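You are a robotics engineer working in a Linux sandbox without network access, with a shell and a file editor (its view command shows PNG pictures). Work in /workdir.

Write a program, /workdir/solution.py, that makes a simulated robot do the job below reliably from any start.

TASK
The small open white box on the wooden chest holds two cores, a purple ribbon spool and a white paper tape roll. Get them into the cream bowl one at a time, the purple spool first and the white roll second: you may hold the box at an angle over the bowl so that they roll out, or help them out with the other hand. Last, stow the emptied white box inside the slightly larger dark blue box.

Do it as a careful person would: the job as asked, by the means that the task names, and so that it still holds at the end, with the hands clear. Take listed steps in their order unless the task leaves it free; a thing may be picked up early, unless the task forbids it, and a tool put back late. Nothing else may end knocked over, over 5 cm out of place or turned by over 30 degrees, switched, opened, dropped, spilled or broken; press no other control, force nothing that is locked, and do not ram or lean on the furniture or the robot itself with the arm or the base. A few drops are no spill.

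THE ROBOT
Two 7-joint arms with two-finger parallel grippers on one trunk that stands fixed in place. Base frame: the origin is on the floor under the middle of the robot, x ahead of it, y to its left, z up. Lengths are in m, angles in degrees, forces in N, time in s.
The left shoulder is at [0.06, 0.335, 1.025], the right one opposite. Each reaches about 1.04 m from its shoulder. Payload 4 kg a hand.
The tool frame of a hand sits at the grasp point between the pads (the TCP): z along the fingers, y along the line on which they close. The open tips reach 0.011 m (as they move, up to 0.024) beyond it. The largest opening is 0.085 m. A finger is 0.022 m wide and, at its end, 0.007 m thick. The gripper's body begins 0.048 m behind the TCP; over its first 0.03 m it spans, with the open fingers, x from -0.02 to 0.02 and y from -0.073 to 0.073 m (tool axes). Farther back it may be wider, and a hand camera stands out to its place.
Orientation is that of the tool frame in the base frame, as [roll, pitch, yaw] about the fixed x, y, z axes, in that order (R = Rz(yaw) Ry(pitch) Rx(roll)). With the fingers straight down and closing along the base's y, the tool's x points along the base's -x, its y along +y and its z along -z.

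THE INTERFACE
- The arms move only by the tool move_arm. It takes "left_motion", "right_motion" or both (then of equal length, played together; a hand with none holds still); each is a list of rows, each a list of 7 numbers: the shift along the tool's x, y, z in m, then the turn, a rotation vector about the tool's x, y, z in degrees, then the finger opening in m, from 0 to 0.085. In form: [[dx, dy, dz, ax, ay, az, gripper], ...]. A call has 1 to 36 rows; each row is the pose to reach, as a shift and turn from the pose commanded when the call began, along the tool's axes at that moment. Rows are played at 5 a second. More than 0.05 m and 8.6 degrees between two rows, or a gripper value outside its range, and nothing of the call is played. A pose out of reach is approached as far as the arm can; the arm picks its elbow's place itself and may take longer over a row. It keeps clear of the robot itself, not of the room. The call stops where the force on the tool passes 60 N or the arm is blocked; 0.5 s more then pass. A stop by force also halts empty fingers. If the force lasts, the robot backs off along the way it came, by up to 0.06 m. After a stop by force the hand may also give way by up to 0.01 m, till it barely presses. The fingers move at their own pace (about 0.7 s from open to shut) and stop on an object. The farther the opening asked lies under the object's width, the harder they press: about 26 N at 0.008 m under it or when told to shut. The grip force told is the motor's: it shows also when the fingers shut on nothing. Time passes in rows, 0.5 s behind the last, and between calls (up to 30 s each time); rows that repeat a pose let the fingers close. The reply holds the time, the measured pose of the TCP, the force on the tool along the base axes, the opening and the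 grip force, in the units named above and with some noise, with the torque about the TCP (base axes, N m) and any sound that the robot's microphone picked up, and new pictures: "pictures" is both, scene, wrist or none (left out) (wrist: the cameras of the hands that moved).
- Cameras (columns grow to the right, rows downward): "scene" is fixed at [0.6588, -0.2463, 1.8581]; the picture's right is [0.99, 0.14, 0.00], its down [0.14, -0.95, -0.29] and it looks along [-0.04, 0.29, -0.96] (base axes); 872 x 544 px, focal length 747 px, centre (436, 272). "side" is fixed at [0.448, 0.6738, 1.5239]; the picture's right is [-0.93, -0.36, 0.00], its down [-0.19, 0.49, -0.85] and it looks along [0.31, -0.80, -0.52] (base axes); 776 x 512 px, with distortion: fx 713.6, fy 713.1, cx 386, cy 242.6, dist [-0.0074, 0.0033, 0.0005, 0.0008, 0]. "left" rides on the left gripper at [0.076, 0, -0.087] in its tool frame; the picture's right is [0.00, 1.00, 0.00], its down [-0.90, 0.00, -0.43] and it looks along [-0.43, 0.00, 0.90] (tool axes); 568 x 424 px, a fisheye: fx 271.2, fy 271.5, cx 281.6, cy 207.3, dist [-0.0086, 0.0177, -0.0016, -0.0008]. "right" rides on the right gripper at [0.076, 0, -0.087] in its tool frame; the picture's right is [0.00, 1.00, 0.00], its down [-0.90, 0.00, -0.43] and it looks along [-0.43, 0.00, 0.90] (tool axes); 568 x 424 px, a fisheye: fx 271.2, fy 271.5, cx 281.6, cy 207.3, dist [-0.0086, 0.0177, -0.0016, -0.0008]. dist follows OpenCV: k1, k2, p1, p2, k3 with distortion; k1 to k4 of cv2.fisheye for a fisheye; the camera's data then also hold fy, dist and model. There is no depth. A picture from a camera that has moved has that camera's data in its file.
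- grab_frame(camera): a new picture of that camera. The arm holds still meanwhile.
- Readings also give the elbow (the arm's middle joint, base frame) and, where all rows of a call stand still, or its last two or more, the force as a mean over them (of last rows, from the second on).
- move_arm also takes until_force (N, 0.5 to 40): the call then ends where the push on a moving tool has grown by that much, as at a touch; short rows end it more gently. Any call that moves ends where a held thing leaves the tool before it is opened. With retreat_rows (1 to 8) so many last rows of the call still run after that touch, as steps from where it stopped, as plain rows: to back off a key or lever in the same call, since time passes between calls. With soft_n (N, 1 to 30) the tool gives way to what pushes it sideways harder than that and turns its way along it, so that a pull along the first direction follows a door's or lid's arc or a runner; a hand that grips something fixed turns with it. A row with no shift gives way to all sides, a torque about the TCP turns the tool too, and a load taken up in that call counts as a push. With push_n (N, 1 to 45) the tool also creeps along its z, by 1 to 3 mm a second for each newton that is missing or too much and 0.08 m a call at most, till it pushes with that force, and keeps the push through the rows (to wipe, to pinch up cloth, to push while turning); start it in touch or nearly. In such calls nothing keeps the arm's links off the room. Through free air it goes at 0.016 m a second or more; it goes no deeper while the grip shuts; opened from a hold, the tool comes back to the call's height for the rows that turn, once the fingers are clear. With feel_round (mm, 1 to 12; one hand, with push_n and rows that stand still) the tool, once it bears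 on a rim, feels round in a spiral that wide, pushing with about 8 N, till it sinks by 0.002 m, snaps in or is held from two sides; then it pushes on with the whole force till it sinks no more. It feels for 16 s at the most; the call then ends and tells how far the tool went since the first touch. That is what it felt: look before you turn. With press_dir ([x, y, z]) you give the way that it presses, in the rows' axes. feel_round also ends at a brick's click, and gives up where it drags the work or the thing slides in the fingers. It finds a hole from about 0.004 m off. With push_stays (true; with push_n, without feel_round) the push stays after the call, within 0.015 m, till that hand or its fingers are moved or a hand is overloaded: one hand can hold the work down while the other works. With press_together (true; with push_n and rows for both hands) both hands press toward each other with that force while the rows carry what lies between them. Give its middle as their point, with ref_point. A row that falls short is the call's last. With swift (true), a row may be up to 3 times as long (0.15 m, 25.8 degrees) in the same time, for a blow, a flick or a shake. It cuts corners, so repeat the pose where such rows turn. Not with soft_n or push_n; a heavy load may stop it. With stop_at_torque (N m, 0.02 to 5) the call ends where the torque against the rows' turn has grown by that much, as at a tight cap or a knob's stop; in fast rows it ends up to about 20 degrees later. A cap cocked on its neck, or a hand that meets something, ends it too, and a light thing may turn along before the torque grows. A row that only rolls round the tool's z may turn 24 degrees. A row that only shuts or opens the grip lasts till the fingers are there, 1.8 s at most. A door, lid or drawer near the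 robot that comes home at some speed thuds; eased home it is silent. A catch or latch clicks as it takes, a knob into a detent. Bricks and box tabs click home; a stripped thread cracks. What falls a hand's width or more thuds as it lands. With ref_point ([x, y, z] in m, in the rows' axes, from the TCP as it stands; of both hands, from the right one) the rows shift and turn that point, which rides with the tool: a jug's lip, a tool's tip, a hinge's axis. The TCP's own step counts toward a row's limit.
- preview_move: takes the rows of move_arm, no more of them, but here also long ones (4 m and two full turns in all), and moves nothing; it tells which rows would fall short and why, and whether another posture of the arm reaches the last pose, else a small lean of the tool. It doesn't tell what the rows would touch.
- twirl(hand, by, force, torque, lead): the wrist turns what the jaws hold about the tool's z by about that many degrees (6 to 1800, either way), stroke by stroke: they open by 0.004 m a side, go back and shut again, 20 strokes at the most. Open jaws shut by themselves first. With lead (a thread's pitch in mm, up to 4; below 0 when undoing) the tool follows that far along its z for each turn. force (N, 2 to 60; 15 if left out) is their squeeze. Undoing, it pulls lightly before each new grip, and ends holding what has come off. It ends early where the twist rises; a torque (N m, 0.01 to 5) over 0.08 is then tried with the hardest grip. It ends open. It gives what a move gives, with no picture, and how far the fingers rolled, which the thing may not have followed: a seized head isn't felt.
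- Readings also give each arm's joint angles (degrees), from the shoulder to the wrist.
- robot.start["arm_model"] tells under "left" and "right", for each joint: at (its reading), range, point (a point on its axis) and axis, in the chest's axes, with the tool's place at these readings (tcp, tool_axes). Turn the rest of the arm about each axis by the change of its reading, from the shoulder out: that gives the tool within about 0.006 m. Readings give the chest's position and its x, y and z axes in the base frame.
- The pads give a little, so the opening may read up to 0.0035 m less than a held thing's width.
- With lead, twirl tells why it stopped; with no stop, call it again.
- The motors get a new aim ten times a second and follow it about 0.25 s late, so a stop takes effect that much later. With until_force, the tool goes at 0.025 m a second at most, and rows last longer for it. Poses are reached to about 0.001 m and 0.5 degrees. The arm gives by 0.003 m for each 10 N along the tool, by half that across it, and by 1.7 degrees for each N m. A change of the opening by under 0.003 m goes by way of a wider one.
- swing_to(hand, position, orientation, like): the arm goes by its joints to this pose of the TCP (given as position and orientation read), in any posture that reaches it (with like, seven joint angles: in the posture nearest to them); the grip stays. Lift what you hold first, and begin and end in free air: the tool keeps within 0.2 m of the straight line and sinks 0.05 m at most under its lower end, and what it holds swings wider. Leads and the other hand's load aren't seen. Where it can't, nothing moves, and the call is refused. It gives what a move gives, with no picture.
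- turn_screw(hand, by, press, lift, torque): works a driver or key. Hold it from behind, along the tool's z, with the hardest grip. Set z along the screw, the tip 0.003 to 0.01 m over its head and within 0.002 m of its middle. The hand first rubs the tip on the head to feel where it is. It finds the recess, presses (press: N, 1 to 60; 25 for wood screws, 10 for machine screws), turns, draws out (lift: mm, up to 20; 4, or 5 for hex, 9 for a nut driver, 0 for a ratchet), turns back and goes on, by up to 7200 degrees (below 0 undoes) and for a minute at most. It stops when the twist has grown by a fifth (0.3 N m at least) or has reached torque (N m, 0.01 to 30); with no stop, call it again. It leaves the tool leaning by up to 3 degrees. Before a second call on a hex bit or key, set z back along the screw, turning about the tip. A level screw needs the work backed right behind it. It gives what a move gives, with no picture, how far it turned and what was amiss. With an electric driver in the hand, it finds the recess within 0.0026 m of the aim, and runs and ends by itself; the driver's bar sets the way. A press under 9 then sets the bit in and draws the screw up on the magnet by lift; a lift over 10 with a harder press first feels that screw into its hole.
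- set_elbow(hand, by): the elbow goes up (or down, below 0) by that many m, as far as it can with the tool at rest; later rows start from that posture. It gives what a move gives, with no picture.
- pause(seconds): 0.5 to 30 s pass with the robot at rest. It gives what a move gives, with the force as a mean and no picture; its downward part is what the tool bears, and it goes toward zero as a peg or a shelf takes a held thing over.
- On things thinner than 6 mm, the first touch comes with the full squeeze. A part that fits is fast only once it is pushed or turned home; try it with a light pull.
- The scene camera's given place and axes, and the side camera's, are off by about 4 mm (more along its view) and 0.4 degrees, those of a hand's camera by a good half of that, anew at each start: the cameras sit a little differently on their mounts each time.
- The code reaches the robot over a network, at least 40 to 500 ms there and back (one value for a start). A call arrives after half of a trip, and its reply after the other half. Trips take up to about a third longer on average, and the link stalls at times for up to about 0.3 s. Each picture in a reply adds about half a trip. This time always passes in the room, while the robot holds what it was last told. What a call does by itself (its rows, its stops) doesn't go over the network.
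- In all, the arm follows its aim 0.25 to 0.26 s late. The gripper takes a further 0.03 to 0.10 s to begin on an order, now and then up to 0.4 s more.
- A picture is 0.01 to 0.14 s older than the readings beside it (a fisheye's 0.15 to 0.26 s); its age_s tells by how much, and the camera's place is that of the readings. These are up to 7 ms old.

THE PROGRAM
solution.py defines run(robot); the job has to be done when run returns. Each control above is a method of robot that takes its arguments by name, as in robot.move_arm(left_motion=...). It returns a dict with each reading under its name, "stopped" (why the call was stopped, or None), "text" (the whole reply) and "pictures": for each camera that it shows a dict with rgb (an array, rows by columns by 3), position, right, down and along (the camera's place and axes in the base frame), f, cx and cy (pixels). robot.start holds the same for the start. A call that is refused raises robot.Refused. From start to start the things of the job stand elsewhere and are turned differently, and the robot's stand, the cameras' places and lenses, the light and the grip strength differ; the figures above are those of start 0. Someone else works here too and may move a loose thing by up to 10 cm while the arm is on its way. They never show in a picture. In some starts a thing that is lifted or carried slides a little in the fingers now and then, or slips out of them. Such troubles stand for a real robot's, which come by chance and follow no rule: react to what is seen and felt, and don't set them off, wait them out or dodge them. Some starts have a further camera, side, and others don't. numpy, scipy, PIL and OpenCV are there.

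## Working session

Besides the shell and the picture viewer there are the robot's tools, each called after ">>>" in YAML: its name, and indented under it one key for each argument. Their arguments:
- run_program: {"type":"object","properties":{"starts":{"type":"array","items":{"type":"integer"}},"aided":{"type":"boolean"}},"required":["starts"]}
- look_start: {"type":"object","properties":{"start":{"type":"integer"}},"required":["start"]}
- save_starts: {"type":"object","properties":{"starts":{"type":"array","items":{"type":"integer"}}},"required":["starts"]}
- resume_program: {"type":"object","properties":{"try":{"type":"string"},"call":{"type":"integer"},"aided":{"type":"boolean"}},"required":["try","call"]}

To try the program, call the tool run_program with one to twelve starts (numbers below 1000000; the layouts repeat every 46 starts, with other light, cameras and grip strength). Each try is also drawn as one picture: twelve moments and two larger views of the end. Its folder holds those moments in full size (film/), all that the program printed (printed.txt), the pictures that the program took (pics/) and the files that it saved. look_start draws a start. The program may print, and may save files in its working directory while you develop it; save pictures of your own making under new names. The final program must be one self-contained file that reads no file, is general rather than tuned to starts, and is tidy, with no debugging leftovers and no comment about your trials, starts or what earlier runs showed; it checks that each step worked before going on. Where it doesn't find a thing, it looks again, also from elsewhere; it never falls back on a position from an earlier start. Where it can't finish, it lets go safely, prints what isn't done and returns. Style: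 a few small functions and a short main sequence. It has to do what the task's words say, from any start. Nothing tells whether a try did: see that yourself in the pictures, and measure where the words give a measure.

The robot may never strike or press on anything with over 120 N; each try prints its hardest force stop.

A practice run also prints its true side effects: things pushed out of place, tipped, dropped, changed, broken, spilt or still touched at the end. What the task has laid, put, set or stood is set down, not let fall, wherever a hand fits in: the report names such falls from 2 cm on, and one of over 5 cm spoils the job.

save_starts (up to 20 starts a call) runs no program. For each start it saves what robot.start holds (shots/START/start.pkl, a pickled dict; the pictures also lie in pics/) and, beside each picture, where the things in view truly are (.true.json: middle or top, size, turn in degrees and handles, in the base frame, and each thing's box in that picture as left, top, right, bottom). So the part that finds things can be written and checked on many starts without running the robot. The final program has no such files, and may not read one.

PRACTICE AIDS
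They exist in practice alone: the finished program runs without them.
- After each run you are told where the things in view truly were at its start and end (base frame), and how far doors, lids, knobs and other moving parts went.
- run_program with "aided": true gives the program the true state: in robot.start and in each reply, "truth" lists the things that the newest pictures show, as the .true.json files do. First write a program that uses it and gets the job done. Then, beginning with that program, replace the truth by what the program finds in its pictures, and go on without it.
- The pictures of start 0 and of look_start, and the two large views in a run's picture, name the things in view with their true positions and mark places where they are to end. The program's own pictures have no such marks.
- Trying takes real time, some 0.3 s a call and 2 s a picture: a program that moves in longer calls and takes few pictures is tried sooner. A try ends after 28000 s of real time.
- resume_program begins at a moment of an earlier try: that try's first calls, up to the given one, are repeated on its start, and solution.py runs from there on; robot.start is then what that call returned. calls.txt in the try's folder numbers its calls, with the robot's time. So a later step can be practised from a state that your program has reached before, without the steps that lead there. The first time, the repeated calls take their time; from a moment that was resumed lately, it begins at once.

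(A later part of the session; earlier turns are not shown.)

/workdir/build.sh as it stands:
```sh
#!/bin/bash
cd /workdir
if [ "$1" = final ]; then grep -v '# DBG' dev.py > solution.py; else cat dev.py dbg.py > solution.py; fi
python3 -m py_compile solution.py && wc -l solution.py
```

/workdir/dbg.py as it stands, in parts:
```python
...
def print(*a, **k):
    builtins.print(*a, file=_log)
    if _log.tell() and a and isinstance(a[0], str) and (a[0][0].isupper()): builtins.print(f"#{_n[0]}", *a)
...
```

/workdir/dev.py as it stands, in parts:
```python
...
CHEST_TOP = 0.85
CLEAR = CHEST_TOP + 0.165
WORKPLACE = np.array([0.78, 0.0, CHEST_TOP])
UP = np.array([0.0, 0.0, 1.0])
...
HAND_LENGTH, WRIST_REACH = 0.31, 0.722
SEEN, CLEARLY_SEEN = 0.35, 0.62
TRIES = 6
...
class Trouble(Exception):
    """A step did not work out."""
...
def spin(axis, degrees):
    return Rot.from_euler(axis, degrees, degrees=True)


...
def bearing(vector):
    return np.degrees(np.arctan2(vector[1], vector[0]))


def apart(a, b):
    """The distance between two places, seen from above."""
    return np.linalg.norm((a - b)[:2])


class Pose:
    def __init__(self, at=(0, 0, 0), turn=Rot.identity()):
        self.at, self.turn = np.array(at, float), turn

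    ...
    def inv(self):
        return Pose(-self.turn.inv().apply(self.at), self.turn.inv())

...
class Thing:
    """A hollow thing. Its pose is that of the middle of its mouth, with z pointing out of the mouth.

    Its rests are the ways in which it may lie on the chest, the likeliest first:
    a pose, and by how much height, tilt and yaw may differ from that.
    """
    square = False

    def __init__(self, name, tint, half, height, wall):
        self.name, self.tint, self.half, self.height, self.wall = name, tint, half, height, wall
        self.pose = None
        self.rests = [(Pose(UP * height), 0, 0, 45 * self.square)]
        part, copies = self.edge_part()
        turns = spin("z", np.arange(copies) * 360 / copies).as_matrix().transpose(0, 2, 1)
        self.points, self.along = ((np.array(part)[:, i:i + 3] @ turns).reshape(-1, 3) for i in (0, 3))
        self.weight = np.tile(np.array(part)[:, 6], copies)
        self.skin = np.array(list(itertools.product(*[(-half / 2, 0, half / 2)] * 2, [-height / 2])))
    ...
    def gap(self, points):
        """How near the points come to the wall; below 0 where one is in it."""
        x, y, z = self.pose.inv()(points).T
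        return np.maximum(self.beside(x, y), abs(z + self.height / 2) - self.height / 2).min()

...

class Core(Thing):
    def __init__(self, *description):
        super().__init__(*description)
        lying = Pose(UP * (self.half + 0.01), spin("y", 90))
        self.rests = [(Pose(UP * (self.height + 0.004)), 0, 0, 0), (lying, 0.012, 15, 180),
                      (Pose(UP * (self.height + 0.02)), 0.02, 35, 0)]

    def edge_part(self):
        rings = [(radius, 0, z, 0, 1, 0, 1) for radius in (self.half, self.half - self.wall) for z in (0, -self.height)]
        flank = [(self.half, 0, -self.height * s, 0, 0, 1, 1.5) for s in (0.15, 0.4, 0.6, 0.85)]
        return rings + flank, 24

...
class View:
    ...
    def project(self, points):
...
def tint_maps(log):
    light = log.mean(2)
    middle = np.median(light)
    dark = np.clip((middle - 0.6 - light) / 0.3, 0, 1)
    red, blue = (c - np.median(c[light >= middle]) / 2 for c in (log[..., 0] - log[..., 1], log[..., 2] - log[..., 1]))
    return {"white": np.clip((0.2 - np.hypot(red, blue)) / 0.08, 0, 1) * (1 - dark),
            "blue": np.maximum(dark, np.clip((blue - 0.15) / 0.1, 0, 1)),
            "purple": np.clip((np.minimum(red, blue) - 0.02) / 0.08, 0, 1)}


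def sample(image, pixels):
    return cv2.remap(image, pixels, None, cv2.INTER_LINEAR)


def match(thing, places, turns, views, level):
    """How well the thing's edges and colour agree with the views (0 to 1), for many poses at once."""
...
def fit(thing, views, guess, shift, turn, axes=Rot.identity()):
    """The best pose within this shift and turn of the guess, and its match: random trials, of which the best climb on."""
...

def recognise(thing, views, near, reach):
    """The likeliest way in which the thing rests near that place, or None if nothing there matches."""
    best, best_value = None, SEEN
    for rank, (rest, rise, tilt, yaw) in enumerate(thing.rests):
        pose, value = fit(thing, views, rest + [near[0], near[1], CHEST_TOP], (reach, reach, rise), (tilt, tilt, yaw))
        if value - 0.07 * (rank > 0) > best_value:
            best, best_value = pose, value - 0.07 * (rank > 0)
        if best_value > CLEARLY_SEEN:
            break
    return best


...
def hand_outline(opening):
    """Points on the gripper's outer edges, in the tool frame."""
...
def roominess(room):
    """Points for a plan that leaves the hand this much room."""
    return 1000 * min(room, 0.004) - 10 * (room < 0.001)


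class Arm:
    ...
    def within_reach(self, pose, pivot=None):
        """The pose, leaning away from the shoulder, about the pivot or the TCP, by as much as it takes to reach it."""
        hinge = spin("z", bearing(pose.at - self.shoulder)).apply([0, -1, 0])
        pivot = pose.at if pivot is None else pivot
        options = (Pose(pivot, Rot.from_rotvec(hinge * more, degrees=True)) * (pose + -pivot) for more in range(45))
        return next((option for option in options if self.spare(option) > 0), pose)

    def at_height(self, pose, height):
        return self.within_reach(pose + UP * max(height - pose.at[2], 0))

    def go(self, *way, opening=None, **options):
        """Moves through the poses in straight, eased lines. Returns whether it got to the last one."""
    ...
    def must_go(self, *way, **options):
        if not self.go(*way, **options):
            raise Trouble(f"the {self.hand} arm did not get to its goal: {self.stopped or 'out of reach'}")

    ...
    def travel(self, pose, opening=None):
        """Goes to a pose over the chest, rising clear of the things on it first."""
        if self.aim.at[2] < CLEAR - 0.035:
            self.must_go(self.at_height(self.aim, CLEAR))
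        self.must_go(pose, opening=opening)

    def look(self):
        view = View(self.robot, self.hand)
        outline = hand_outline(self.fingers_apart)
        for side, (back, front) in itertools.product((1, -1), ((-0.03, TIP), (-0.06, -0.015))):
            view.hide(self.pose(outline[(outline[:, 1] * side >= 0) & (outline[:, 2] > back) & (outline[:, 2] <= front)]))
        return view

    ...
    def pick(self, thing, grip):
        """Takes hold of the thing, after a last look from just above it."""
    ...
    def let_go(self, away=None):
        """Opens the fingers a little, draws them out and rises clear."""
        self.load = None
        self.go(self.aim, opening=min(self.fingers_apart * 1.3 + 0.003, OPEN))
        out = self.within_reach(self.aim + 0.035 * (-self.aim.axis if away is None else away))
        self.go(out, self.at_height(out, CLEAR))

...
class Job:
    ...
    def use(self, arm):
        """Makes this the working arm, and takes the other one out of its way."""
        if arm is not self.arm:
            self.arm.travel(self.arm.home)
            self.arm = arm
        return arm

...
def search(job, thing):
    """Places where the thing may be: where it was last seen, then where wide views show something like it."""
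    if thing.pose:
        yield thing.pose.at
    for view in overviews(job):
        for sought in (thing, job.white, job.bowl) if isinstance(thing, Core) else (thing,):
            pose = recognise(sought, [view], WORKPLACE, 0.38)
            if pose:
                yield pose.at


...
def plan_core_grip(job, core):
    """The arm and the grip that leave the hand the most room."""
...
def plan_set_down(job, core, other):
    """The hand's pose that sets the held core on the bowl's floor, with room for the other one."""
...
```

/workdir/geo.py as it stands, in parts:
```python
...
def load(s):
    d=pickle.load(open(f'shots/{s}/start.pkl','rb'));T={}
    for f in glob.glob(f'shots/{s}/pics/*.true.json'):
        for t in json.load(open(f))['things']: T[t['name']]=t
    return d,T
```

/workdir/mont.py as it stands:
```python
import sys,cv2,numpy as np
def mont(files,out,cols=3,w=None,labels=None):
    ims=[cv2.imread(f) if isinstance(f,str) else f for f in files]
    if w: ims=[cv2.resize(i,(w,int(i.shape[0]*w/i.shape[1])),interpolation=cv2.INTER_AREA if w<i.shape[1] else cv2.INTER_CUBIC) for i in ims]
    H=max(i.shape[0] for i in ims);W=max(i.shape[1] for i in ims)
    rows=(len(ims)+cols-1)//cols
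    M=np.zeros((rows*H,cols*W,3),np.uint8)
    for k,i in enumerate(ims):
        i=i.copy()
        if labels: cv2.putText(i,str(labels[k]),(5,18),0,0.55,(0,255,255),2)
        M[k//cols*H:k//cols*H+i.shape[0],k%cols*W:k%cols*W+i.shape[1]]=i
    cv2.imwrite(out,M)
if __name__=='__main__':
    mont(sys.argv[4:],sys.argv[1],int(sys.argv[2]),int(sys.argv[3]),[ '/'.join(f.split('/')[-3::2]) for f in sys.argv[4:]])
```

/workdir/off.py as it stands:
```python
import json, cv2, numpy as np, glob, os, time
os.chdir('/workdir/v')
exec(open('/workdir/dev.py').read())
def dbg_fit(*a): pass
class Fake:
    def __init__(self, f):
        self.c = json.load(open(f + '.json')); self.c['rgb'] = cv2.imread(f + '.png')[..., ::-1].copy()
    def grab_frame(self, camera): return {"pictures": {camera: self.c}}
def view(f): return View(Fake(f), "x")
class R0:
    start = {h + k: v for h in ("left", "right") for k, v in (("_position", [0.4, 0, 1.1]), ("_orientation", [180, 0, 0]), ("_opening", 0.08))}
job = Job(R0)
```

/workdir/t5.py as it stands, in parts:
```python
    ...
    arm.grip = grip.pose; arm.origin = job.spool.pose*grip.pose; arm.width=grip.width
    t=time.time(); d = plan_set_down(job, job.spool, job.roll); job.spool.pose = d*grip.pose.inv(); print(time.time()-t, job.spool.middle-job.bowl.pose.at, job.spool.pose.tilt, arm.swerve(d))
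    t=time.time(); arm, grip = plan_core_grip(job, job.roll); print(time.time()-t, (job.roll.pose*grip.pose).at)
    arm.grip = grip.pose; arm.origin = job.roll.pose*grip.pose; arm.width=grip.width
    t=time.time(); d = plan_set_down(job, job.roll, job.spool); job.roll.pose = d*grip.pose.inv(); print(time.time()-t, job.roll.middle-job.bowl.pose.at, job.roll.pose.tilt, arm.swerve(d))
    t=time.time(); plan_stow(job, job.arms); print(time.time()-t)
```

```bash
cd /workdir; for d in runs/01[2358]_*; do n=$(sed '/^stow/,$d' $d/log.txt | grep "truth#.*white gift" | wc -l); m=$(sed '/^stow/,$d' $d/log.txt | grep "truth#.*blue gift" | wc -l); [ $n != 1 -o $m != 1 ] && { echo $d; sed '/^stow/,$d' $d/log.txt | grep "truth#.*gift"; }; done; echo; grep -h "^mv.* 2.5" runs/01[2358]_*/log.txt | grep -o "e\[[^]]*\]" | tr -d 'e[]' | awk '{print $3}' | sort -n | uniq -c | tr '\n' ';'; sed -n '/^def plan_set_down/,/^# ---/p' dev.py
```

```text
runs/015_start15
    truth#1 small white gift box [0.64, 0.1, 0.894] 180.0 0
    truth#1 small blue gift box [0.848, 0.048, 0.907] -173.0 3
    truth#37 small white gift box [0.64, 0.096, 0.894] -180.0 0

     20 -1;     34 0;     16 1;      4 2;      1 8;      1 21;      1 25;      2 28;      1 33;      1 38;def plan_set_down(job, core, other):
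    """The hand's pose that sets the held core on the bowl's floor, with room for the other one."""
    arm, bowl, options = job.arm, job.bowl.pose.at, []
    body = arm.grip.inv()(core.points)
    outline = np.concatenate([body, hand_outline(arm.width + 0.006)])
    outward = spin("z", bearing(bowl - arm.shoulder))
    for swerve in (-30, 0, 30):
        turn = spin("z", swerve - arm.swerve(Pose(bowl, arm.origin.turn))) * arm.origin.turn
        turn = arm.within_reach(Pose(bowl + outward.apply([0.035, 0, 0]), turn)).turn
        offset = [*turn.apply(body).mean(0)[:2], turn.apply(body)[:, 2].min()]
        for out, around in itertools.product((0.025, 0.032, 0.04), range(0, 360, 30)):
            spot = bowl + (outward * spin("z", around)).apply([out, 0, (out - 0.025) / 2 + 0.007 - job.bowl.height])
            pose = Pose(spot - offset, turn)
            room = min(other.gap(pose(outline)), job.bowl.gap(pose(outline)))
            options.append((roominess(room) - 400 * out - abs(swerve) / 60 + np.cos(np.radians(around)), pose))
    return max(options, key=lambda option: option[0])[1]


def move_core(job, core):
    other = job.roll if core is job.spool else job.spool
    arm, grip = plan_core_grip(job, core)
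    job.use(arm).pick(core, grip)
    for _ in range(3):
        down, before = plan_set_down(job, core, other), job.bowl.pose.at
        arm.travel(arm.at_height(down, CLEAR))
        pose = recognise(job.bowl, [arm.look()], before, 0.12)
        if pose is None:
            break
        job.bowl.pose = pose
        if apart(pose.at, before) < 0.008:
            arm.must_go(arm.within_reach(down + UP * 0.07))
            arm.go(down, until_force=2.5)
            if core.middle[2] < pose.at[2]:
                return arm.let_go()
        elif apart(other.middle, before) < job.bowl.half:
            other.pose += pose.at - before
    raise Trouble(f"the {core.name} could not be set down in the bowl")


# ---------------------------------------------------------------- the box
```

```bash
cd /workdir; python3 - <<'E'
import glob,re
for f in sorted(glob.glob('runs/01[2358]_*/log.txt')):
    L=open(f).read().split('\n')
    for i,l in enumerate(L):
        m=re.match(r'mv#(\d+).*e\[\s*(\S+)\s+(\S+)\s+(\S+)\].* 2\.5',l)
        if m and int(m[4])>5:
            print(f); print('\n'.join(x[:150] for x in L[i-4:i+6] if 'fit#' not in x))
E
```

```text
runs/013_start5/log.txt
    truth#42 white tape roll [0.613, -0.089, 0.954] -167.0 12
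mv#42 t127.0 l [ 0.622 -0.068  0.98 ] e[-1 -1  1] 0.2 F[0.1, 0.3, -0.9] o0.0115 g37.0 j4:47 
    truth#43 white tape roll [0.614, -0.089, 0.909] -167.0 12
mv#43 t130.1 l [ 0.622 -0.068  0.934] e[ 0 -1 25] 0.2 F[0.1, -0.4, -0.6] o0.0115 g36.2 j4:52 2.5 stopped in row 3 (left hand): the force on the tool c
    truth#44 white tape roll [0.626, -0.079, 0.872] -158.0 0
mv#44 t132.0 l [ 0.623 -0.068  0.935] e[0 0 0] 0.0 F[0.2, -0.1, 0.1] o0.018 g0.0 j4:52 
mv#45 t134.4 l [ 0.616 -0.063  1.016] e[0 1 2] 0.0 F[0.4, 0.1, 0.8] o0.018 g0.0 j4:43 
mv#46 t136.3 l [ 0.61  -0.046  1.032] e[0 1 1] 0.1 F[0.2, -0.5, -0.2] o0.0854 g0.0 j4:61 
mv#48 t139.2 l [ 0.57  -0.099  1.031] e[1 1 0] 0.1 F[0.4, 0.5, -0.6] o0.0854 g0.1 j4:61 
runs/013_start7/log.txt
    truth#42 white tape roll [0.71, 0.009, 0.952] 154.0 18
mv#42 t106.6 l [0.721 0.026 0.984] e[0 0 1] 0.3 F[0.7, 0.0, 0.0] o0.0111 g42.9 j4:44 
    truth#43 white tape roll [0.709, 0.009, 0.915] 154.0 18
mv#43 t109.0 l [0.72  0.026 0.947] e[-1 -1 33] 0.4 F[-0.7, -0.3, -0.8] o0.0111 g43.2 j4:49 2.5 stopped in row 3 (left hand): the force on the tool cha
    truth#44 purple ribbon spool [0.749, -0.037, 0.88] 107.0 0
    truth#44 white tape roll [0.728, 0.011, 0.872] 166.0 0
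mv#44 t110.5 l [0.721 0.026 0.948] e[0 1 1] 0.1 F[0.4, 0.0, 0.7] o0.018 g0.0 j4:49 
mv#45 t112.4 l [0.712 0.031 1.017] e[1 0 2] 0.3 F[-0.5, 0.0, -0.1] o0.018 g0.0 j4:42 
mv#46 t114.7 l [0.697 0.052 1.032] e[0 0 1] 0.4 F[0.5, -0.2, 0.1] o0.0851 g0.0 j4:53 
runs/018_start29/log.txt
    truth#42 white tape roll [0.613, -0.136, 0.956] -168.0 18
mv#42 t125.8 l [ 0.622 -0.114  0.976] e[ 1  2 -1] 0.2 F[-0.3, 0.1, -1.3] o0.0116 g35.9 j4:50 
    truth#43 white tape roll [0.613, -0.138, 0.915] -168.0 18
mv#43 t128.8 l [ 0.622 -0.116  0.935] e[ 0  0 28] 0.3 F[0.2, -0.7, -0.1] o0.0116 g35.5 j4:54 2.5 stopped in row 3 (left hand): the force on the tool c
    truth#44 purple ribbon spool [0.675, -0.161, 0.884] -129.0 15
    truth#44 white tape roll [0.638, -0.137, 0.887] -161.0 68
mv#44 t130.6 l [ 0.622 -0.116  0.936] e[0 0 1] 0.1 F[0.1, 0.2, 0.7] o0.0185 g0.1 j4:54 
    truth#45 purple ribbon spool [0.667, -0.156, 0.88] -129.0 0
    truth#45 white tape roll [0.623, -0.131, 0.883] -121.0 90
runs/018_start30/log.txt
mv#66 t162.8 l [ 0.882 -0.065  1.068] e[0 0 1] 0.2 F[-0.4, 0.0, -0.5] o0.0026 g21.8 j4:32 
    truth#67 small white gift box [0.911, -0.01, 0.915] 148.0 9
    truth#67 small blue gift box [0.916, -0.011, 0.905] 148.0 1
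mv#67 t168.0 l [ 0.885 -0.053  0.964] e[ 0 -1  8] 0.3 F[0.2, -0.2, 2.5] o0.0026 g21.6 j4:44 3 stopped in row 10 (left hand): the force on the tool cha
short [-0.    -0.001 -0.004]
    truth#69 small white gift box [0.915, -0.007, 0.905] 146.0 1
    truth#69 small blue gift box [0.91, -0.015, 0.904] 146.0 1
mv#69 t169.3 l [ 0.885 -0.053  0.964] e[0 0 0] 0.2 F[-0.2, 0.2, 0.1] o0.0067 g0.1 j4:44 
mv#70 t171.1 l [ 0.886 -0.054  1.016] e[0 0 1] 0.1 F[0.1, -0.4, 0.4] o0.0067 g0.0 j4:38 
runs/018_start31/log.txt
    truth#42 white tape roll [0.624, -0.078, 0.95] 165.0 13
mv#42 t108.0 l [ 0.642 -0.066  0.968] e[-1  0  0] 0.2 F[0.2, -0.4, -0.1] o0.0117 g27.5 j4:44 
    truth#43 white tape roll [0.625, -0.078, 0.918] 165.0 13
mv#43 t110.3 l [ 0.643 -0.067  0.936] e[ 0 -1 38] 0.2 F[1.3, 1.1, 0.5] o0.0117 g28.1 j4:48 2.5 stopped in row 3 (left hand): the force on the tool cha
    truth#44 white tape roll [0.631, -0.074, 0.872] 148.0 0
mv#44 t111.7 l [ 0.643 -0.067  0.936] e[0 0 0] 0.0 F[0.3, 0.2, 0.7] o0.0182 g0.0 j4:48 
mv#45 t113.7 l [ 0.637 -0.062  1.016] e[1 1 1] 0.0 F[0.2, -0.2, -0.4] o0.0182 g0.0 j4:39 
mv#46 t115.9 l [ 0.62  -0.034  1.032] e[-1  1  1] 0.3 F[0.1, -0.7, -0.5] o0.085 g0.0 j4:60 
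mv#48 t117.4 l [ 0.589 -0.082  1.03 ] e[ 1 -1  0] 0.4 F[-0.3, -0.4, -0.4] o0.085 g0.0 j4:60 
runs/018_start33/log.txt
    truth#42 white tape roll [0.63, -0.115, 0.956] 162.0 18
mv#42 t109.3 l [ 0.645 -0.102  0.983] e[ 1  0 -1] 0.4 F[0.2, -0.1, -1.1] o0.0115 g25.9 j4:45 
    truth#43 white tape roll [0.63, -0.115, 0.916] 162.0 18
mv#43 t112.0 l [ 0.645 -0.102  0.942] e[ 1  0 28] 0.3 F[0.0, -0.5, -0.8] o0.0115 g25.4 j4:50 2.5 stopped in row 3 (left hand): the force on the tool c
    truth#44 purple ribbon spool [0.657, -0.164, 0.88] -153.0 0
    truth#44 white tape roll [0.639, -0.121, 0.883] -179.0 90
mv#44 t113.4 l [ 0.644 -0.102  0.944] e[-1  0  1] 0.1 F[0.0, -0.1, -0.2] o0.0174 g0.1 j4:50 
mv#45 t115.5 l [ 0.634 -0.096  1.015] e[-2 -1  0] 0.1 F[0.9, 0.1, 0.0] o0.0174 g0.1 j4:44 
mv#46 t117.7 l [ 0.629 -0.068  1.029] e[ 0  2 -1] 0.4 F[0.7, -0.2, 0.2] o0.0852 g0.0 j4:53 
runs/018_start62/log.txt
    truth#42 white tape roll [0.664, -0.026, 0.956] -143.0 15
mv#42 t110.1 l [ 0.679 -0.012  0.978] e[-2  1  0] 0.4 F[0.0, -0.1, -0.6] o0.0113 g41.5 j4:47 
    truth#43 white tape roll [0.666, -0.027, 0.907] -144.0 15
mv#43 t113.0 l [ 0.681 -0.013  0.929] e[ 0  0 21] 0.3 F[-1.6, -0.8, -0.2] o0.0113 g41.8 j4:52 2.5 stopped in row 3 (left hand): the force on the tool 
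    truth#44 purple ribbon spool [0.716, -0.058, 0.88] -127.0 0
    truth#44 white tape roll [0.678, -0.023, 0.872] -149.0 0
mv#44 t114.4 l [ 0.682 -0.013  0.93 ] e[0 0 0] 0.4 F[-0.5, -0.2, -0.4] o0.0172 g0.1 j4:51 
mv#45 t116.5 l [ 0.672 -0.008  1.016] e[-1  0  1] 0.3 F[-1.3, -0.2, 0.4] o0.0172 g0.1 j4:42 
mv#46 t118.7 l [0.66  0.016 1.03 ] e[ 1 -1 -1] 0.3 F[0.4, 0.2, 0.8] o0.0853 g0.1 j4:58 
```

```bash
cd /workdir; cat > t12.py <<'E'
import glob,re,sys,numpy as np,collections
D=collections.defaultdict(list)
for f in sorted(sum([glob.glob(f'/workdir/runs/{a}_*/log.txt') for a in sys.argv[1:]],[])):
    last=None;k=0
    for l in open(f):
        m=re.match(r'\s+fit#(\d+) (\S+) (.*) v(\S+) \[.*\] tilt (\S+) yaw \S+ err \[\s*(\S+)\s+(\S+)\s+(\S+)\] tilt\* (\S+)',l)
        if not m: continue
        key=(m[1],m[2],m[3]); k=k+1 if key==last else 0; last=key
        e=np.array([int(m[i]) for i in (6,7,8)]); ok=np.abs(e[:2]).max()<(12 if 'survey' in m[2] else 7) and abs(e[2])<10 and abs((float(m[5])-float(m[9])+90)%180-90)<10
        D[(m[3],m[2].replace('/recognise',''),k,ok)].append((float(m[4]),f.split('/')[-2][:3]+'_'+f.split('start')[1].split('/')[0]+'#'+m[1]))
for k in sorted(D):
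    v=sorted(D[k]); a=np.array([x[0] for x in v])
    print(k,len(v),'min %.2f p10 %.2f med %.2f max %.2f'%(a[0],np.percentile(a,10),np.median(a),a[-1]), v[0][1] if k[3] else v[-1][1])
E
python3 t12.py 012 013 015 018; cd runs/013_start10; python3 ../../mont.py ../../v/m.png 3 600 fit_030_purple*
```

```text
('blue box', 'achieve/is_stowed', 0, True) 28 min 0.41 p10 0.57 med 0.64 max 0.72 013_11#76
('blue box', 'find', 0, True) 42 min 0.57 p10 0.59 med 0.69 max 0.78 012_1#57
('blue box', 'is_stowed', 0, np.False_) 1 min 0.43 p10 0.43 med 0.43 max 0.43 018_57#74
('blue box', 'is_stowed', 0, True) 11 min 0.58 p10 0.58 med 0.63 max 0.74 018_28#75
('blue box', 'stow/confirm', 0, True) 41 min 0.42 p10 0.47 med 0.53 max 0.67 015_23#65
('blue box', 'stow/confirm', 1, True) 41 min 0.46 p10 0.47 med 0.53 max 0.67 013_7#64
('blue box', 'survey', 0, np.False_) 14 min 0.66 p10 0.69 med 0.74 max 0.80 012_0#3
('blue box', 'survey', 0, True) 26 min 0.63 p10 0.68 med 0.72 max 0.78 015_18#3
('bowl', 'find', 0, True) 40 min 0.42 p10 0.54 med 0.66 max 0.74 013_10#7
('bowl', 'move_core', 0, True) 80 min 0.43 p10 0.50 med 0.64 max 0.72 013_10#41
('bowl', 'notice', 0, True) 80 min 0.42 p10 0.55 med 0.69 max 0.75 013_10#30
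('bowl', 'survey', 0, np.False_) 5 min 0.75 p10 0.76 med 0.79 max 0.81 013_3#3
('bowl', 'survey', 0, True) 35 min 0.75 p10 0.77 med 0.80 max 0.83 018_31#3
('purple spool', 'find', 0, True) 87 min 0.38 p10 0.43 med 0.57 max 0.77 015_24#30
('purple spool', 'find', 1, np.False_) 46 min 0.41 p10 0.44 med 0.46 max 0.60 012_22#24
('purple spool', 'find', 2, False) 18 min 0.38 p10 0.39 med 0.45 max 0.71 012_22#15
('purple spool', 'find', 2, True) 28 min 0.37 p10 0.40 med 0.44 max 0.73 015_24#30
('purple spool', 'notice', 0, True) 40 min 0.46 p10 0.52 med 0.56 max 0.64 012_1#49
('purple spool', 'notice', 1, np.False_) 39 min 0.41 p10 0.43 med 0.47 max 0.59 015_26#49
('purple spool', 'notice', 2, False) 25 min 0.53 p10 0.55 med 0.63 max 0.70 012_12#49
('purple spool', 'notice', 2, True) 14 min 0.52 p10 0.55 med 0.61 max 0.66 013_5#49
('purple spool', 'pick/confirm', 0, np.False_) 3 min 0.45 p10 0.49 med 0.63 max 0.69 012_12#17
('purple spool', 'pick/confirm', 0, True) 42 min 0.49 p10 0.66 med 0.71 max 0.77 013_10#17
('purple spool', 'pick/confirm', 1, np.False_) 4 min 0.31 p10 0.35 med 0.54 max 0.69 012_12#17
('purple spool', 'pick/confirm', 1, True) 41 min 0.52 p10 0.66 med 0.71 max 0.77 015_26#17
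('white box', 'find', 0, np.False_) 34 min 0.16 p10 0.33 med 0.37 max 0.51 018_31#11
('white box', 'find', 0, True) 89 min 0.38 p10 0.48 med 0.57 max 0.72 013_5#77
('white box', 'find', 1, np.False_) 5 min 0.42 p10 0.43 med 0.49 max 0.64 018_30#74
('white box', 'find', 1, True) 88 min 0.48 p10 0.61 med 0.65 max 0.71 013_9#77
('white box', 'notice', 0, np.False_) 2 min 0.50 p10 0.51 med 0.53 max 0.55 018_31#34
('white box', 'notice', 0, True) 83 min 0.47 p10 0.51 med 0.60 max 0.70 012_0#15
('white box', 'notice', 1, True) 53 min 0.62 p10 0.64 med 0.67 max 0.72 013_9#34
('white box', 'pick/confirm', 0, True) 42 min 0.55 p10 0.57 med 0.67 max 0.74 013_3#60
('white box', 'pick/confirm', 1, True) 42 min 0.55 p10 0.57 med 0.67 max 0.74 013_3#60
('white box', 'search', 0, True) 1 min 0.72 p10 0.72 med 0.72 max 0.72 015_16#89
('white box', 'stow/measure_load', 0, np.False_) 1 min 0.59 p10 0.59 med 0.59 max 0.59 013_4#66
('white box', 'stow/measure_load', 0, True) 84 min 0.50 p10 0.56 med 0.63 max 0.71 013_7#64
('white box', 'survey', 0, np.False_) 3 min 0.26 p10 0.34 med 0.66 max 0.67 015_17#3
('white box', 'survey', 0, True) 37 min 0.62 p10 0.68 med 0.72 max 0.76 012_12#3
('white box', 'survey', 1, np.False_) 1 min 0.67 p10 0.67 med 0.67 max 0.67 013_3#3
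('white roll', 'find', 0, np.False_) 2 min 0.36 p10 0.36 med 0.39 max 0.41 018_29#49
('white roll', 'find', 0, True) 78 min 0.60 p10 0.70 med 0.75 max 0.78 018_32#51
('white roll', 'find', 1, np.False_) 1 min 0.49 p10 0.49 med 0.49 max 0.49 018_32#51
('white roll', 'find', 1, True) 2 min 0.67 p10 0.68 med 0.73 max 0.78 018_33#49
('white roll', 'find', 2, np.False_) 1 min 0.43 p10 0.43 med 0.43 max 0.43 018_33#49
('white roll', 'find', 2, True) 1 min 0.75 p10 0.75 med 0.75 max 0.75 018_32#51
('white roll', 'notice', 0, np.False_) 1 min 0.45 p10 0.45 med 0.45 max 0.45 013_8#33
('white roll', 'notice', 0, True) 44 min 0.63 p10 0.68 med 0.73 max 0.77 018_32#15
('white roll', 'notice', 1, np.False_) 1 min 0.48 p10 0.48 med 0.48 max 0.48 013_8#33
('white roll', 'notice', 2, True) 1 min 0.67 p10 0.67 med 0.67 max 0.67 013_8#33
('white roll', 'pick/confirm', 0, True) 40 min 0.50 p10 0.61 med 0.73 max 0.78 018_62#36
('white roll', 'pick/confirm', 1, True) 40 min 0.50 p10 0.61 med 0.73 max 0.78 018_62#36
```

View /workdir/v/m.png

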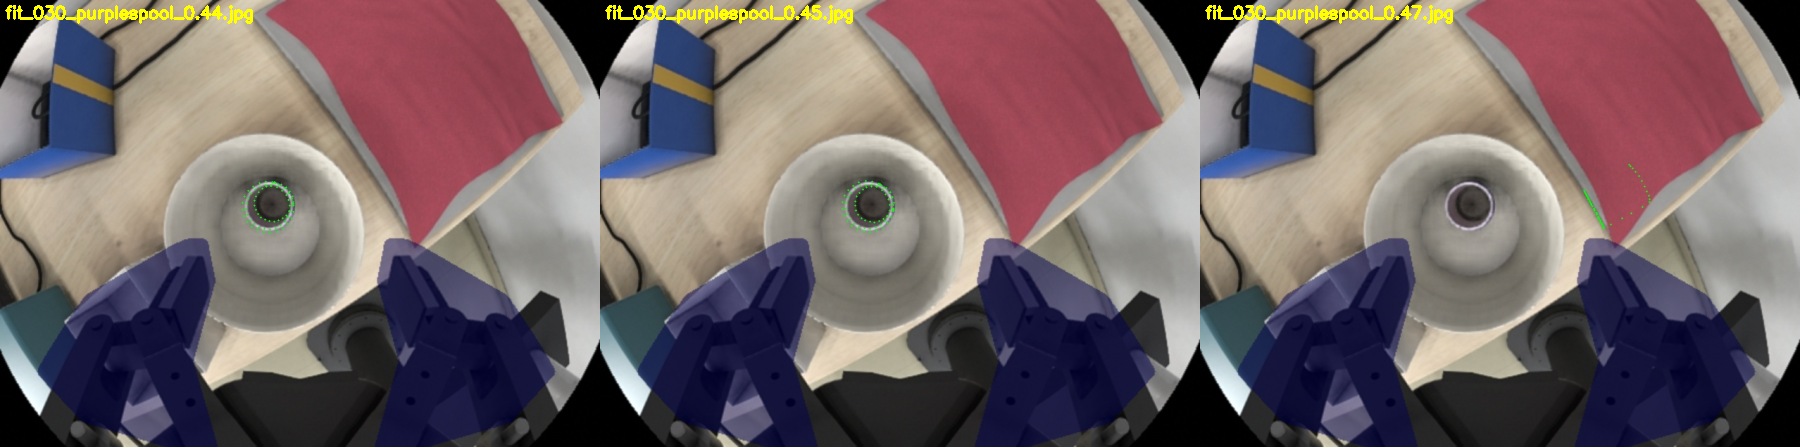

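```bash
cd /workdir; cat > ds.py <<'E'
"""offline set: (run, call) -> picture, truth"""
import glob,re,os,numpy as np
SHORT={"small white gift box":"white","small blue gift box":"blue","scrap bowl":"bowl","purple ribbon spool":"spool","white tape roll":"roll"}
def dataset(*runs):
    out=[]
    for d in sorted(sum([glob.glob(f'/workdir/runs/{a}_*') for a in runs],[])):
        grabs=[int(l.split()[0]) for l in open(d+'/calls.txt') if 'grab_frame' in l]
        pics=sorted(p[:-4] for p in glob.glob(d+'/pics/*.png') if not os.path.basename(p).startswith('000'))
        pic=dict(zip(grabs,pics)); T={}; seen=set()
        for l in open(d+'/log.txt'):
            m=re.match(r'\s+truth#(\d+) (.*) (\[.*\]) (\S+) (\S+)',l)
            if m: T[SHORT[m[2]]]=(np.array(eval(m[3])),float(m[4]),float(m[5]))
            m=re.match(r'\s+fit#(\d+) (\S+) (.*) v(\S+) ',l)
            if m and (m[1],m[2],m[3]) not in seen:
                seen.add((m[1],m[2],m[3])); n=int(m[1]); two=m[2].startswith(('find','notice','is_stowed','achieve'))
                out.append(dict(run=d.split('/')[-1],call=n,who=m[2],thing=m[3].split()[-1] if 'box' not in m[3] else m[3].split()[0],pics=[pic[n-2],pic[n]] if two else [pic[n]],truth=dict(T)))
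    return out
E
cat > t13.py <<'E'
import sys; sys.path.insert(0,'/workdir'); import ds
exec(open('/workdir/off.py').read())
import matplotlib; matplotlib.use('Agg'); import matplotlib.pyplot as plt
E
python3 -c "import matplotlib" 2>&1; cat > t13.py <<'E'
import sys; sys.path.insert(0,'/workdir'); import ds
exec(open('/workdir/off.py').read())
D=[d for d in ds.dataset('012','013','015','018') if d['thing']=='spool' and d['who'].startswith('find')]
rows={'in':[], 'out':[], 'skin':[], 'cloth':[], 'blue':[]}; crops=[]
for d in D:
    c,_,t=d['truth']['spool']
    if t>3: continue
    p=Pose(c+UP*0.026)
    for f in d['pics']:
        v=view(f); log=np.log(cv2.GaussianBlur(v.camera['rgb'].astype(np.float32),(0,0),0.7)+25); light=log.mean(2); mid=np.median(light)
        red,blue=(x-np.median(x[light>=mid])/2 for x in (log[...,0]-log[...,1],log[...,2]-log[...,1]))
        F=np.dstack([red,blue,light-mid])
        rows['skin'].append(np.median(sample(F,v.project(p(job.spool.skin))[None])[0],0))
        w=d['truth']['white'][0]
        rows['cloth'].append(np.median(sample(F,v.project(np.array([[w[0]+0.05,w[1]-0.4,0.863]]))[None])[0],0))
        q=v.project(c).astype(int); crops.append(v.camera['rgb'][max(q[1]-35,0):,max(q[0]-35,0):][:70,:70,::-1])
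for k in ('skin','cloth'):
    a=np.array(rows[k]); a=a[a[:,0]>0.3] if k=='cloth' else a
    print(k,len(a)); print(np.round(np.percentile(a,[0,5,25,50,75,95,100],axis=0).T,2)); 
    if k=='cloth': print(np.round(np.percentile(a[:,1]/a[:,0],[0,5,50,95,100]),2))
crops=[c for c in crops if c.shape==(70,70,3)][1::2][:84]
cv2.imwrite('/workdir/v/m.png',cv2.resize(np.vstack([np.hstack(crops[i:i+14]) for i in range(0,84,14)]),None,fx=1.6,fy=1.6))
E
python3 t13.py
```

```text
Traceback (most recent call last):
  File "<string>", line 1, in <module>
    import matplotlib
ModuleNotFoundError: No module named 'matplotlib'
skin 160
[[-0.    0.02  0.04  0.07  0.09  0.12  0.15]
 [-0.03 -0.02  0.01  0.1   0.12  0.16  0.19]
 [-0.98 -0.86 -0.77 -0.61 -0.41 -0.34 -0.3 ]]
cloth 160
[[ 0.56  0.57  0.59  0.6   0.62  0.63  0.64]
 [ 0.12  0.14  0.16  0.17  0.18  0.2   0.21]
 [-0.21 -0.18 -0.13 -0.08 -0.04 -0.01  0.02]]
[0.2  0.23 0.28 0.34 0.36]Traceback (most recent call last):
  File "/workdir/t13.py", line 22, in <module>
    cv2.imwrite('/workdir/v/m.png',cv2.resize(np.vstack([np.hstack(crops[i:i+14]) for i in range(0,84,14)]),None,fx=1.6,fy=1.6))
                                              ~~~~~~~~~^^^^^^^^^^^^^^^^^^^^^^^^^^^^^^^^^^^^^^^^^^^^^^^^^^^^
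    return _nx.concatenate(arrs, 0, dtype=dtype, casting=casting)
           ~~~~~~~~~~~~~~~^^^^^^^^^^^^^^^^^^^^^^^^^^^^^^^^^^^^^^^
ValueError: all the input array dimensions except for the concatenation axis must match exactly, but along dimension 1, the array at index 0 has size 980 and the array at index 5 has size 700
```

View /workdir/v/m.png

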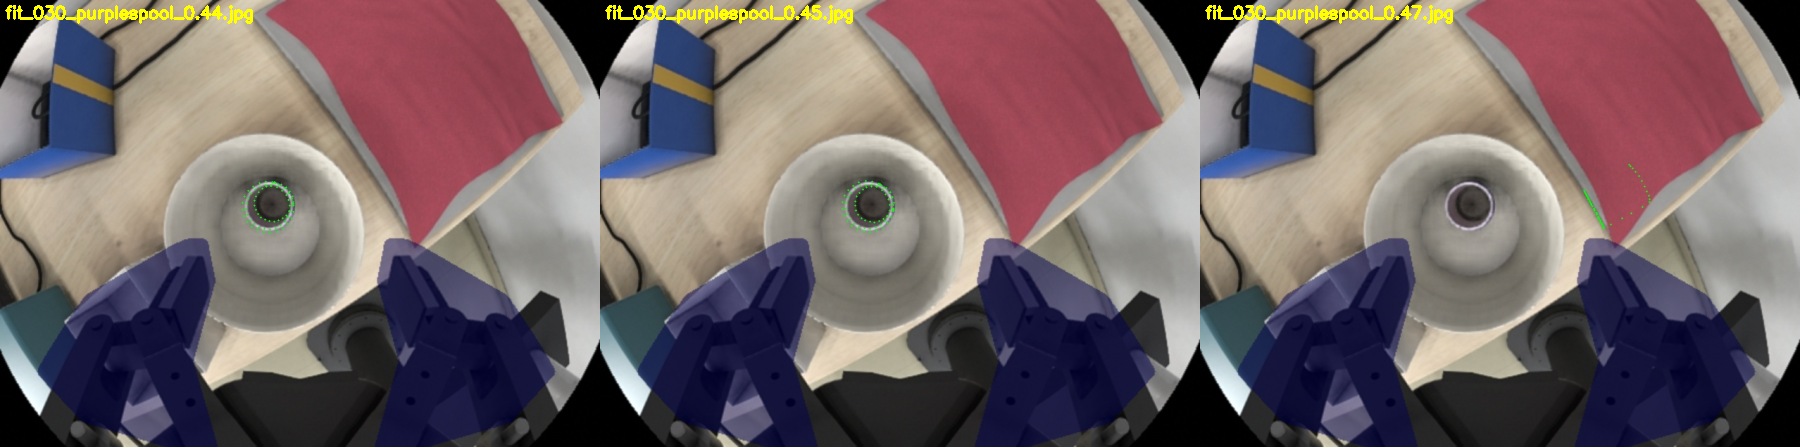

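```bash
cd /workdir; sed -i 's/\[1::2\]\[:84\]/[1::2][:70]/; s/range(0,84,14)/range(0,70,14)/' t13.py; python3 t13.py > /dev/null
```

```text
(no output)
```

View /workdir/v/m.png

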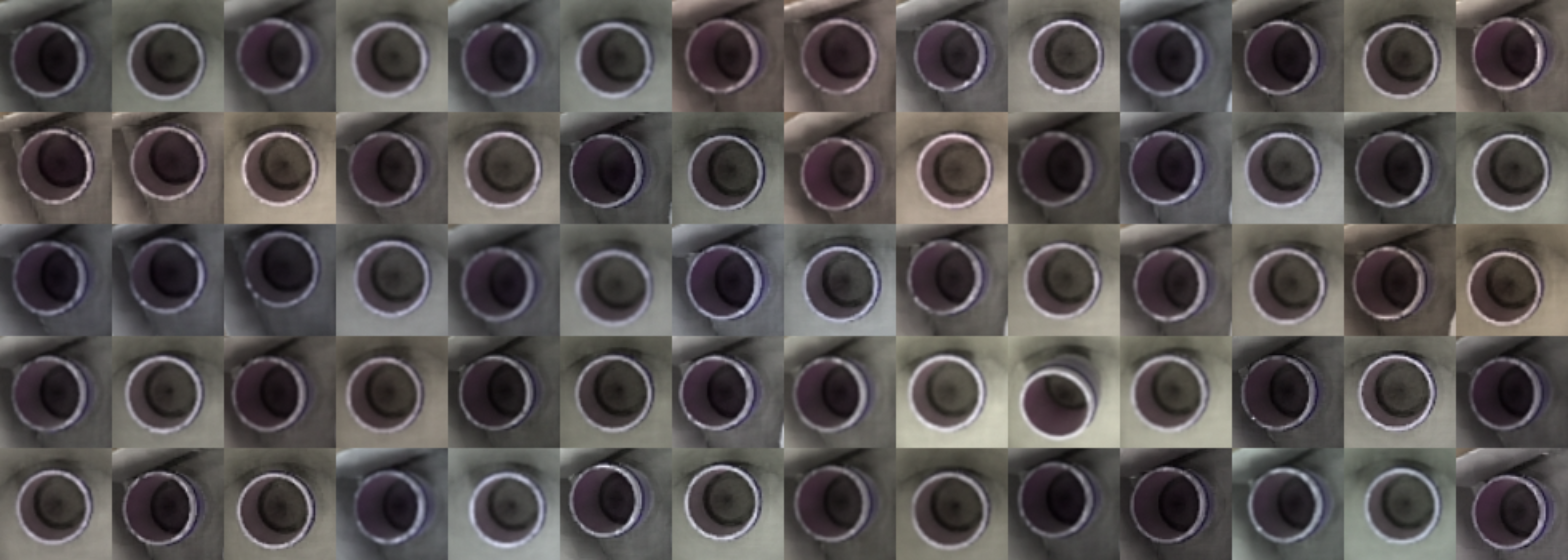

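```bash
cd /workdir; python3 - <<'E'
s=open('dev.py').read()
def rep(a,b,n=1):
    global s
    assert s.count(a)==n,(a,s.count(a))
    s=s.replace(a,b)
rep('''        super().__init__(*description)
''','''        super().__init__(*description)
        self.skin = spin("z", np.arange(0, 360, 30)).apply([self.half - self.wall / 2, 0, -self.height / 2])
''')
rep('''"purple": np.clip((np.minimum(red, blue) - 0.02) / 0.08, 0, 1)}''','''"purple": np.clip(np.min([red, blue, blue - red + 0.3], 0) / 0.08, 0, 1)}''')
open('dev.py','w').write(s)
E
cat > t14.py <<'E'
import sys; sys.path.insert(0,'/workdir'); import ds, collections
exec(open('/workdir/off.py').read())
name=sys.argv[1]; thing=getattr(job,name); step=int(sys.argv[2])
D=[d for d in ds.dataset(*sys.argv[3:]) if d['thing']==name and d['who'].startswith(('find','notice'))][::step]
m0=match; R=collections.defaultdict(list); ban=None
def match(thing,places,turns,views,level):
    v=m0(thing,places,turns,views,level)
    return v if ban is None else v*(np.linalg.norm((places+turns.apply(UP*-thing.height/2)-ban)[:,:2],axis=1)>0.045)
for d in D:
    c,_,t=d['truth'][name]; V=[view(f) for f in d['pics']]
    for ban in (None,c):
        for k,(rest,rise,tilt,yaw) in enumerate(thing.rests):
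            p,v=fit(thing,V,rest+[c[0],c[1],CHEST_TOP],(0.13,0.13,rise),(tilt,tilt,yaw))
            e=np.linalg.norm((p(UP*-thing.height/2)-c)[:2]); ok=e<0.007 and abs((p.tilt-t+90)%180-90)<10
            R[('absent' if ban is not None else 'there',k,bool(ok))].append((v,d['run']+'#%d'%d['call']))
for k in sorted(R):
    v=sorted(R[k]); a=np.array([x[0] for x in v]); print(name,k,len(a),np.round(np.percentile(a,[0,10,50,90,100]),2),v[0][1] if k[2] else v[-1][1])
E
export OMP_NUM_THREADS=1 OPENBLAS_NUM_THREADS=1; python3 t14.py spool 2 013 015 018 > v/a.txt & python3 t14.py roll 2 013 015 018 > v/b.txt; wait; cat v/a.txt v/b.txt
```

```text
Still running in the background as job /tmp/bash_jobs.1000/2e037c0ec142 (pid 4685).
```

```bash
cd /workdir; python3 - <<'E'
s=open('dev.py').read()
a=s.index('def plan_set_down'); b=s.index('# ---------------------------------------------------------------- the box')
s=s[:a]+'''def plan_set_down(job, core, other, berth):
    """The hand's pose that sets the held core on the bowl's floor, at least berth away from the other one."""
    arm, bowl, options = job.arm, job.bowl.pose.at, []
    body = arm.grip.inv()(core.points)
    outline = np.concatenate([body, hand_outline(arm.width + 0.006)])
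    outward = spin("z", bearing(bowl - arm.shoulder))
    for swerve, out, around in itertools.product((-30, 0, 30), (0.026, 0.031, 0.036, 0.042), range(0, 360, 30)):
        spot = bowl + (outward * spin("z", around)).apply([out, 0, (out - 0.026) / 2 + 0.006 - job.bowl.height])
        turn = spin("z", swerve - arm.swerve(Pose(bowl, arm.origin.turn))) * arm.origin.turn
        turn = arm.within_reach(Pose(spot + outward.apply([0.012, 0, 0.065]), turn)).turn
        pose = Pose(spot - [*turn.apply(body).mean(0)[:2], turn.apply(body)[:, 2].min()], turn)
        room = min(other.gap(pose(outline)) - berth, job.bowl.gap(pose(outline)))
        options.append((roominess(room) - 300 * out - abs(swerve) / 60 + np.cos(np.radians(around)), pose))
    print("down", np.round(max(options, key=lambda option: option[0])[0], 1))  # DBG
    return max(options, key=lambda option: option[0])[1]


def move_core(job, core):
    other = job.roll if core is job.spool else job.spool
    arm, grip = plan_core_grip(job, core)
    job.use(arm).pick(core, grip)
    for attempt in range(4):
        down, before = plan_set_down(job, core, other, 0.005 + 0.003 * attempt), job.bowl.pose.at
        arm.travel(arm.at_height(down, CLEAR))
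        pose = recognise(job.bowl, [arm.look()], before, 0.12)
        if pose is None:
            break
        job.bowl.pose = pose
        if apart(pose.at, before) < 0.008:
            arm.must_go(arm.within_reach(down + UP * 0.07))
            arm.go(arm.within_reach(down + UP * 0.045), down, until_force=2.5)
            if arm.pose.at[2] < down.at[2] + 0.012 + 0.008 * attempt:
                return arm.let_go()
        elif apart(other.middle, before) < job.bowl.half:
            other.pose += pose.at - before
    raise Trouble(f"the {core.name} could not be set down in the bowl")


'''+s[b:]
open('dev.py','w').write(s)
E
sed -i 's/job.spool, job.roll);/job.spool, job.roll, 0.005);/; s/job.roll, job.spool);/job.roll, job.spool, 0.005);/; s/    t=time.time(); plan_stow.*/    print("  gap", np.round(job.spool.gap(job.roll.pose(job.roll.points)),4), arm.spare(d))/' t5.py; python3 t5.py
```

```text
grip left 0.0013 0.026 0.0068 18 38
0.6832969188690186 [0.71877622 0.05923033 0.9018743 ]
down -2.8
0.0836174488067627 [ 0.02103424 -0.01528269 -0.04163454] 6.9999999999999725 1.2440392948360568
grip left 0.001 0.022 0.0122 0 25
1.258378267288208 [0.668      0.05020062 0.892     ]
down -8.3
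0.16450071334838867 [-0.02912434  0.02116065 -0.04020314] 13.999999999999973 -30.70453955010487
  gap 0.01 0.011556832327635602
grip left 0.0013 0.026 0.0068 18 31
1.1016578674316406 [0.66877622 0.15923033 0.9018743 ]
down -2.8
0.08630537986755371 [ 0.02103424 -0.01528269 -0.04163454] 6.9999999999999725 1.2440392948360568
grip left 0.001 0.022 0.0122 0 18
1.4651451110839844 [0.618      0.15020062 0.892     ]
down -8.3
0.16719460487365723 [-0.02912434  0.02116065 -0.04020314] 13.999999999999973 -30.70453955010487
  gap 0.01 0.011556832327635602
```

```bash
cd /workdir; cat v/a.txt v/b.txt
```

```text
spool ('absent', 0, False) 57 [0.05 0.07 0.19 0.24 0.3 ] 013_start4#15
spool ('absent', 1, False) 57 [0.23 0.24 0.27 0.37 0.43] 018_start28#49
spool ('absent', 2, False) 57 [0.14 0.19 0.24 0.27 0.37] 013_start4#15
spool ('there', 0, False) 1 [0.66 0.66 0.66 0.66 0.66] 013_start8#33
spool ('there', 0, True) 56 [0.55 0.68 0.74 0.78 0.79] 018_start28#15
spool ('there', 1, False) 57 [0.32 0.38 0.46 0.55 0.58] 018_start32#15
spool ('there', 2, False) 1 [0.66 0.66 0.66 0.66 0.66] 013_start8#33
spool ('there', 2, True) 56 [0.62 0.72 0.76 0.8  0.8 ] 018_start28#15
roll ('absent', 0, False) 56 [0.18 0.19 0.4  0.46 0.5 ] 018_start32#15
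roll ('absent', 1, False) 56 [0.42 0.44 0.48 0.53 0.56] 018_start62#15
roll ('absent', 2, False) 56 [0.23 0.25 0.49 0.52 0.55] 013_start10#15
roll ('there', 0, False) 2 [0.45 0.45 0.45 0.46 0.46] 013_start14#24
roll ('there', 0, True) 54 [0.6  0.68 0.75 0.77 0.78] 018_start32#51
roll ('there', 1, False) 56 [0.44 0.45 0.48 0.53 0.58] 013_start14#24
roll ('there', 2, True) 56 [0.62 0.73 0.76 0.77 0.79] 013_start8#33
```

```bash
cd /workdir; python3 - <<'E'
s=open('dev.py').read()
def rep(a,b,n=1):
    global s
    assert s.count(a)==n,(a,s.count(a))
    s=s.replace(a,b)
rep("SEEN, CLEARLY_SEEN = 0.35, 0.62","SEEN, CLEARLY_SEEN = 0.35, 0.62")
rep('''    square = False

''','''    square, least_match = False, SEEN

''')
rep('''class Core(Thing):
''','''class Core(Thing):
    least_match = 0.52

''')
rep('''def recognise(thing, views, near, reach):''','''def recognise(thing, views, near, reach, least=None):''')
rep("best, best_value = None, SEEN","best, best_value = None, least or thing.least_match")
rep("pose = recognise(sought, [view], WORKPLACE, 0.38)","pose = recognise(sought, [view], WORKPLACE, 0.38, SEEN)")
open('dev.py','w').write(s)
E
cat > drop.py <<'E'

_plan = {}
_arm = [None]
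_dbg_start0, _dbg_move0 = dbg_start, dbg_move
def dbg_move(arm, options):
    _arm[0] = arm; _dbg_move0(arm, options)
def dbg_start(robot):
    _dbg_start0(robot)
    rng = np.random.default_rng(int(abs(robot.start["left_position"][0]) * 1e4) + int(robot.start["pictures"]["scene"]["rgb"][100:110, 100:110].sum()))
    for name in DROPS[rng.integers(len(DROPS))]:
        _plan[name] = [int(rng.integers(2)), rng.uniform(0.3, 0.95) if 1 else 0]
    f = robot.move_arm
    def g(**k):
        arm = _arm[0]
        if arm and arm.load and arm.load.name in _plan:
            p = _plan[arm.load.name]; p[0] -= 1
            if p[0] < 0:
                del _plan[arm.load.name]
                rows = k[arm.hand + "_motion"]; i = int((p[1] if arm.aim.at[2] < 0.97 else (p[1] - 0.3) * 1.2) * len(rows))
                rows += [list(rows[-1]) for _ in range(4)]
                for r in rows[i:i + 3]: r[6] = arm.width + 0.005
                print("Test drop of", arm.load.name, "row", i, "of", len(rows) - 4, "lift" if arm.aim.at[2] < 0.97 else "travel")
        return f(**k)
    robot.move_arm = g
E
./build.sh; cat drop.py >> solution.py; echo 'DROPS = [("purple spool", "white box"), ("white roll", "white box")]' >> solution.py; python3 -m py_compile solution.py
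```

```text
793 solution.py
```

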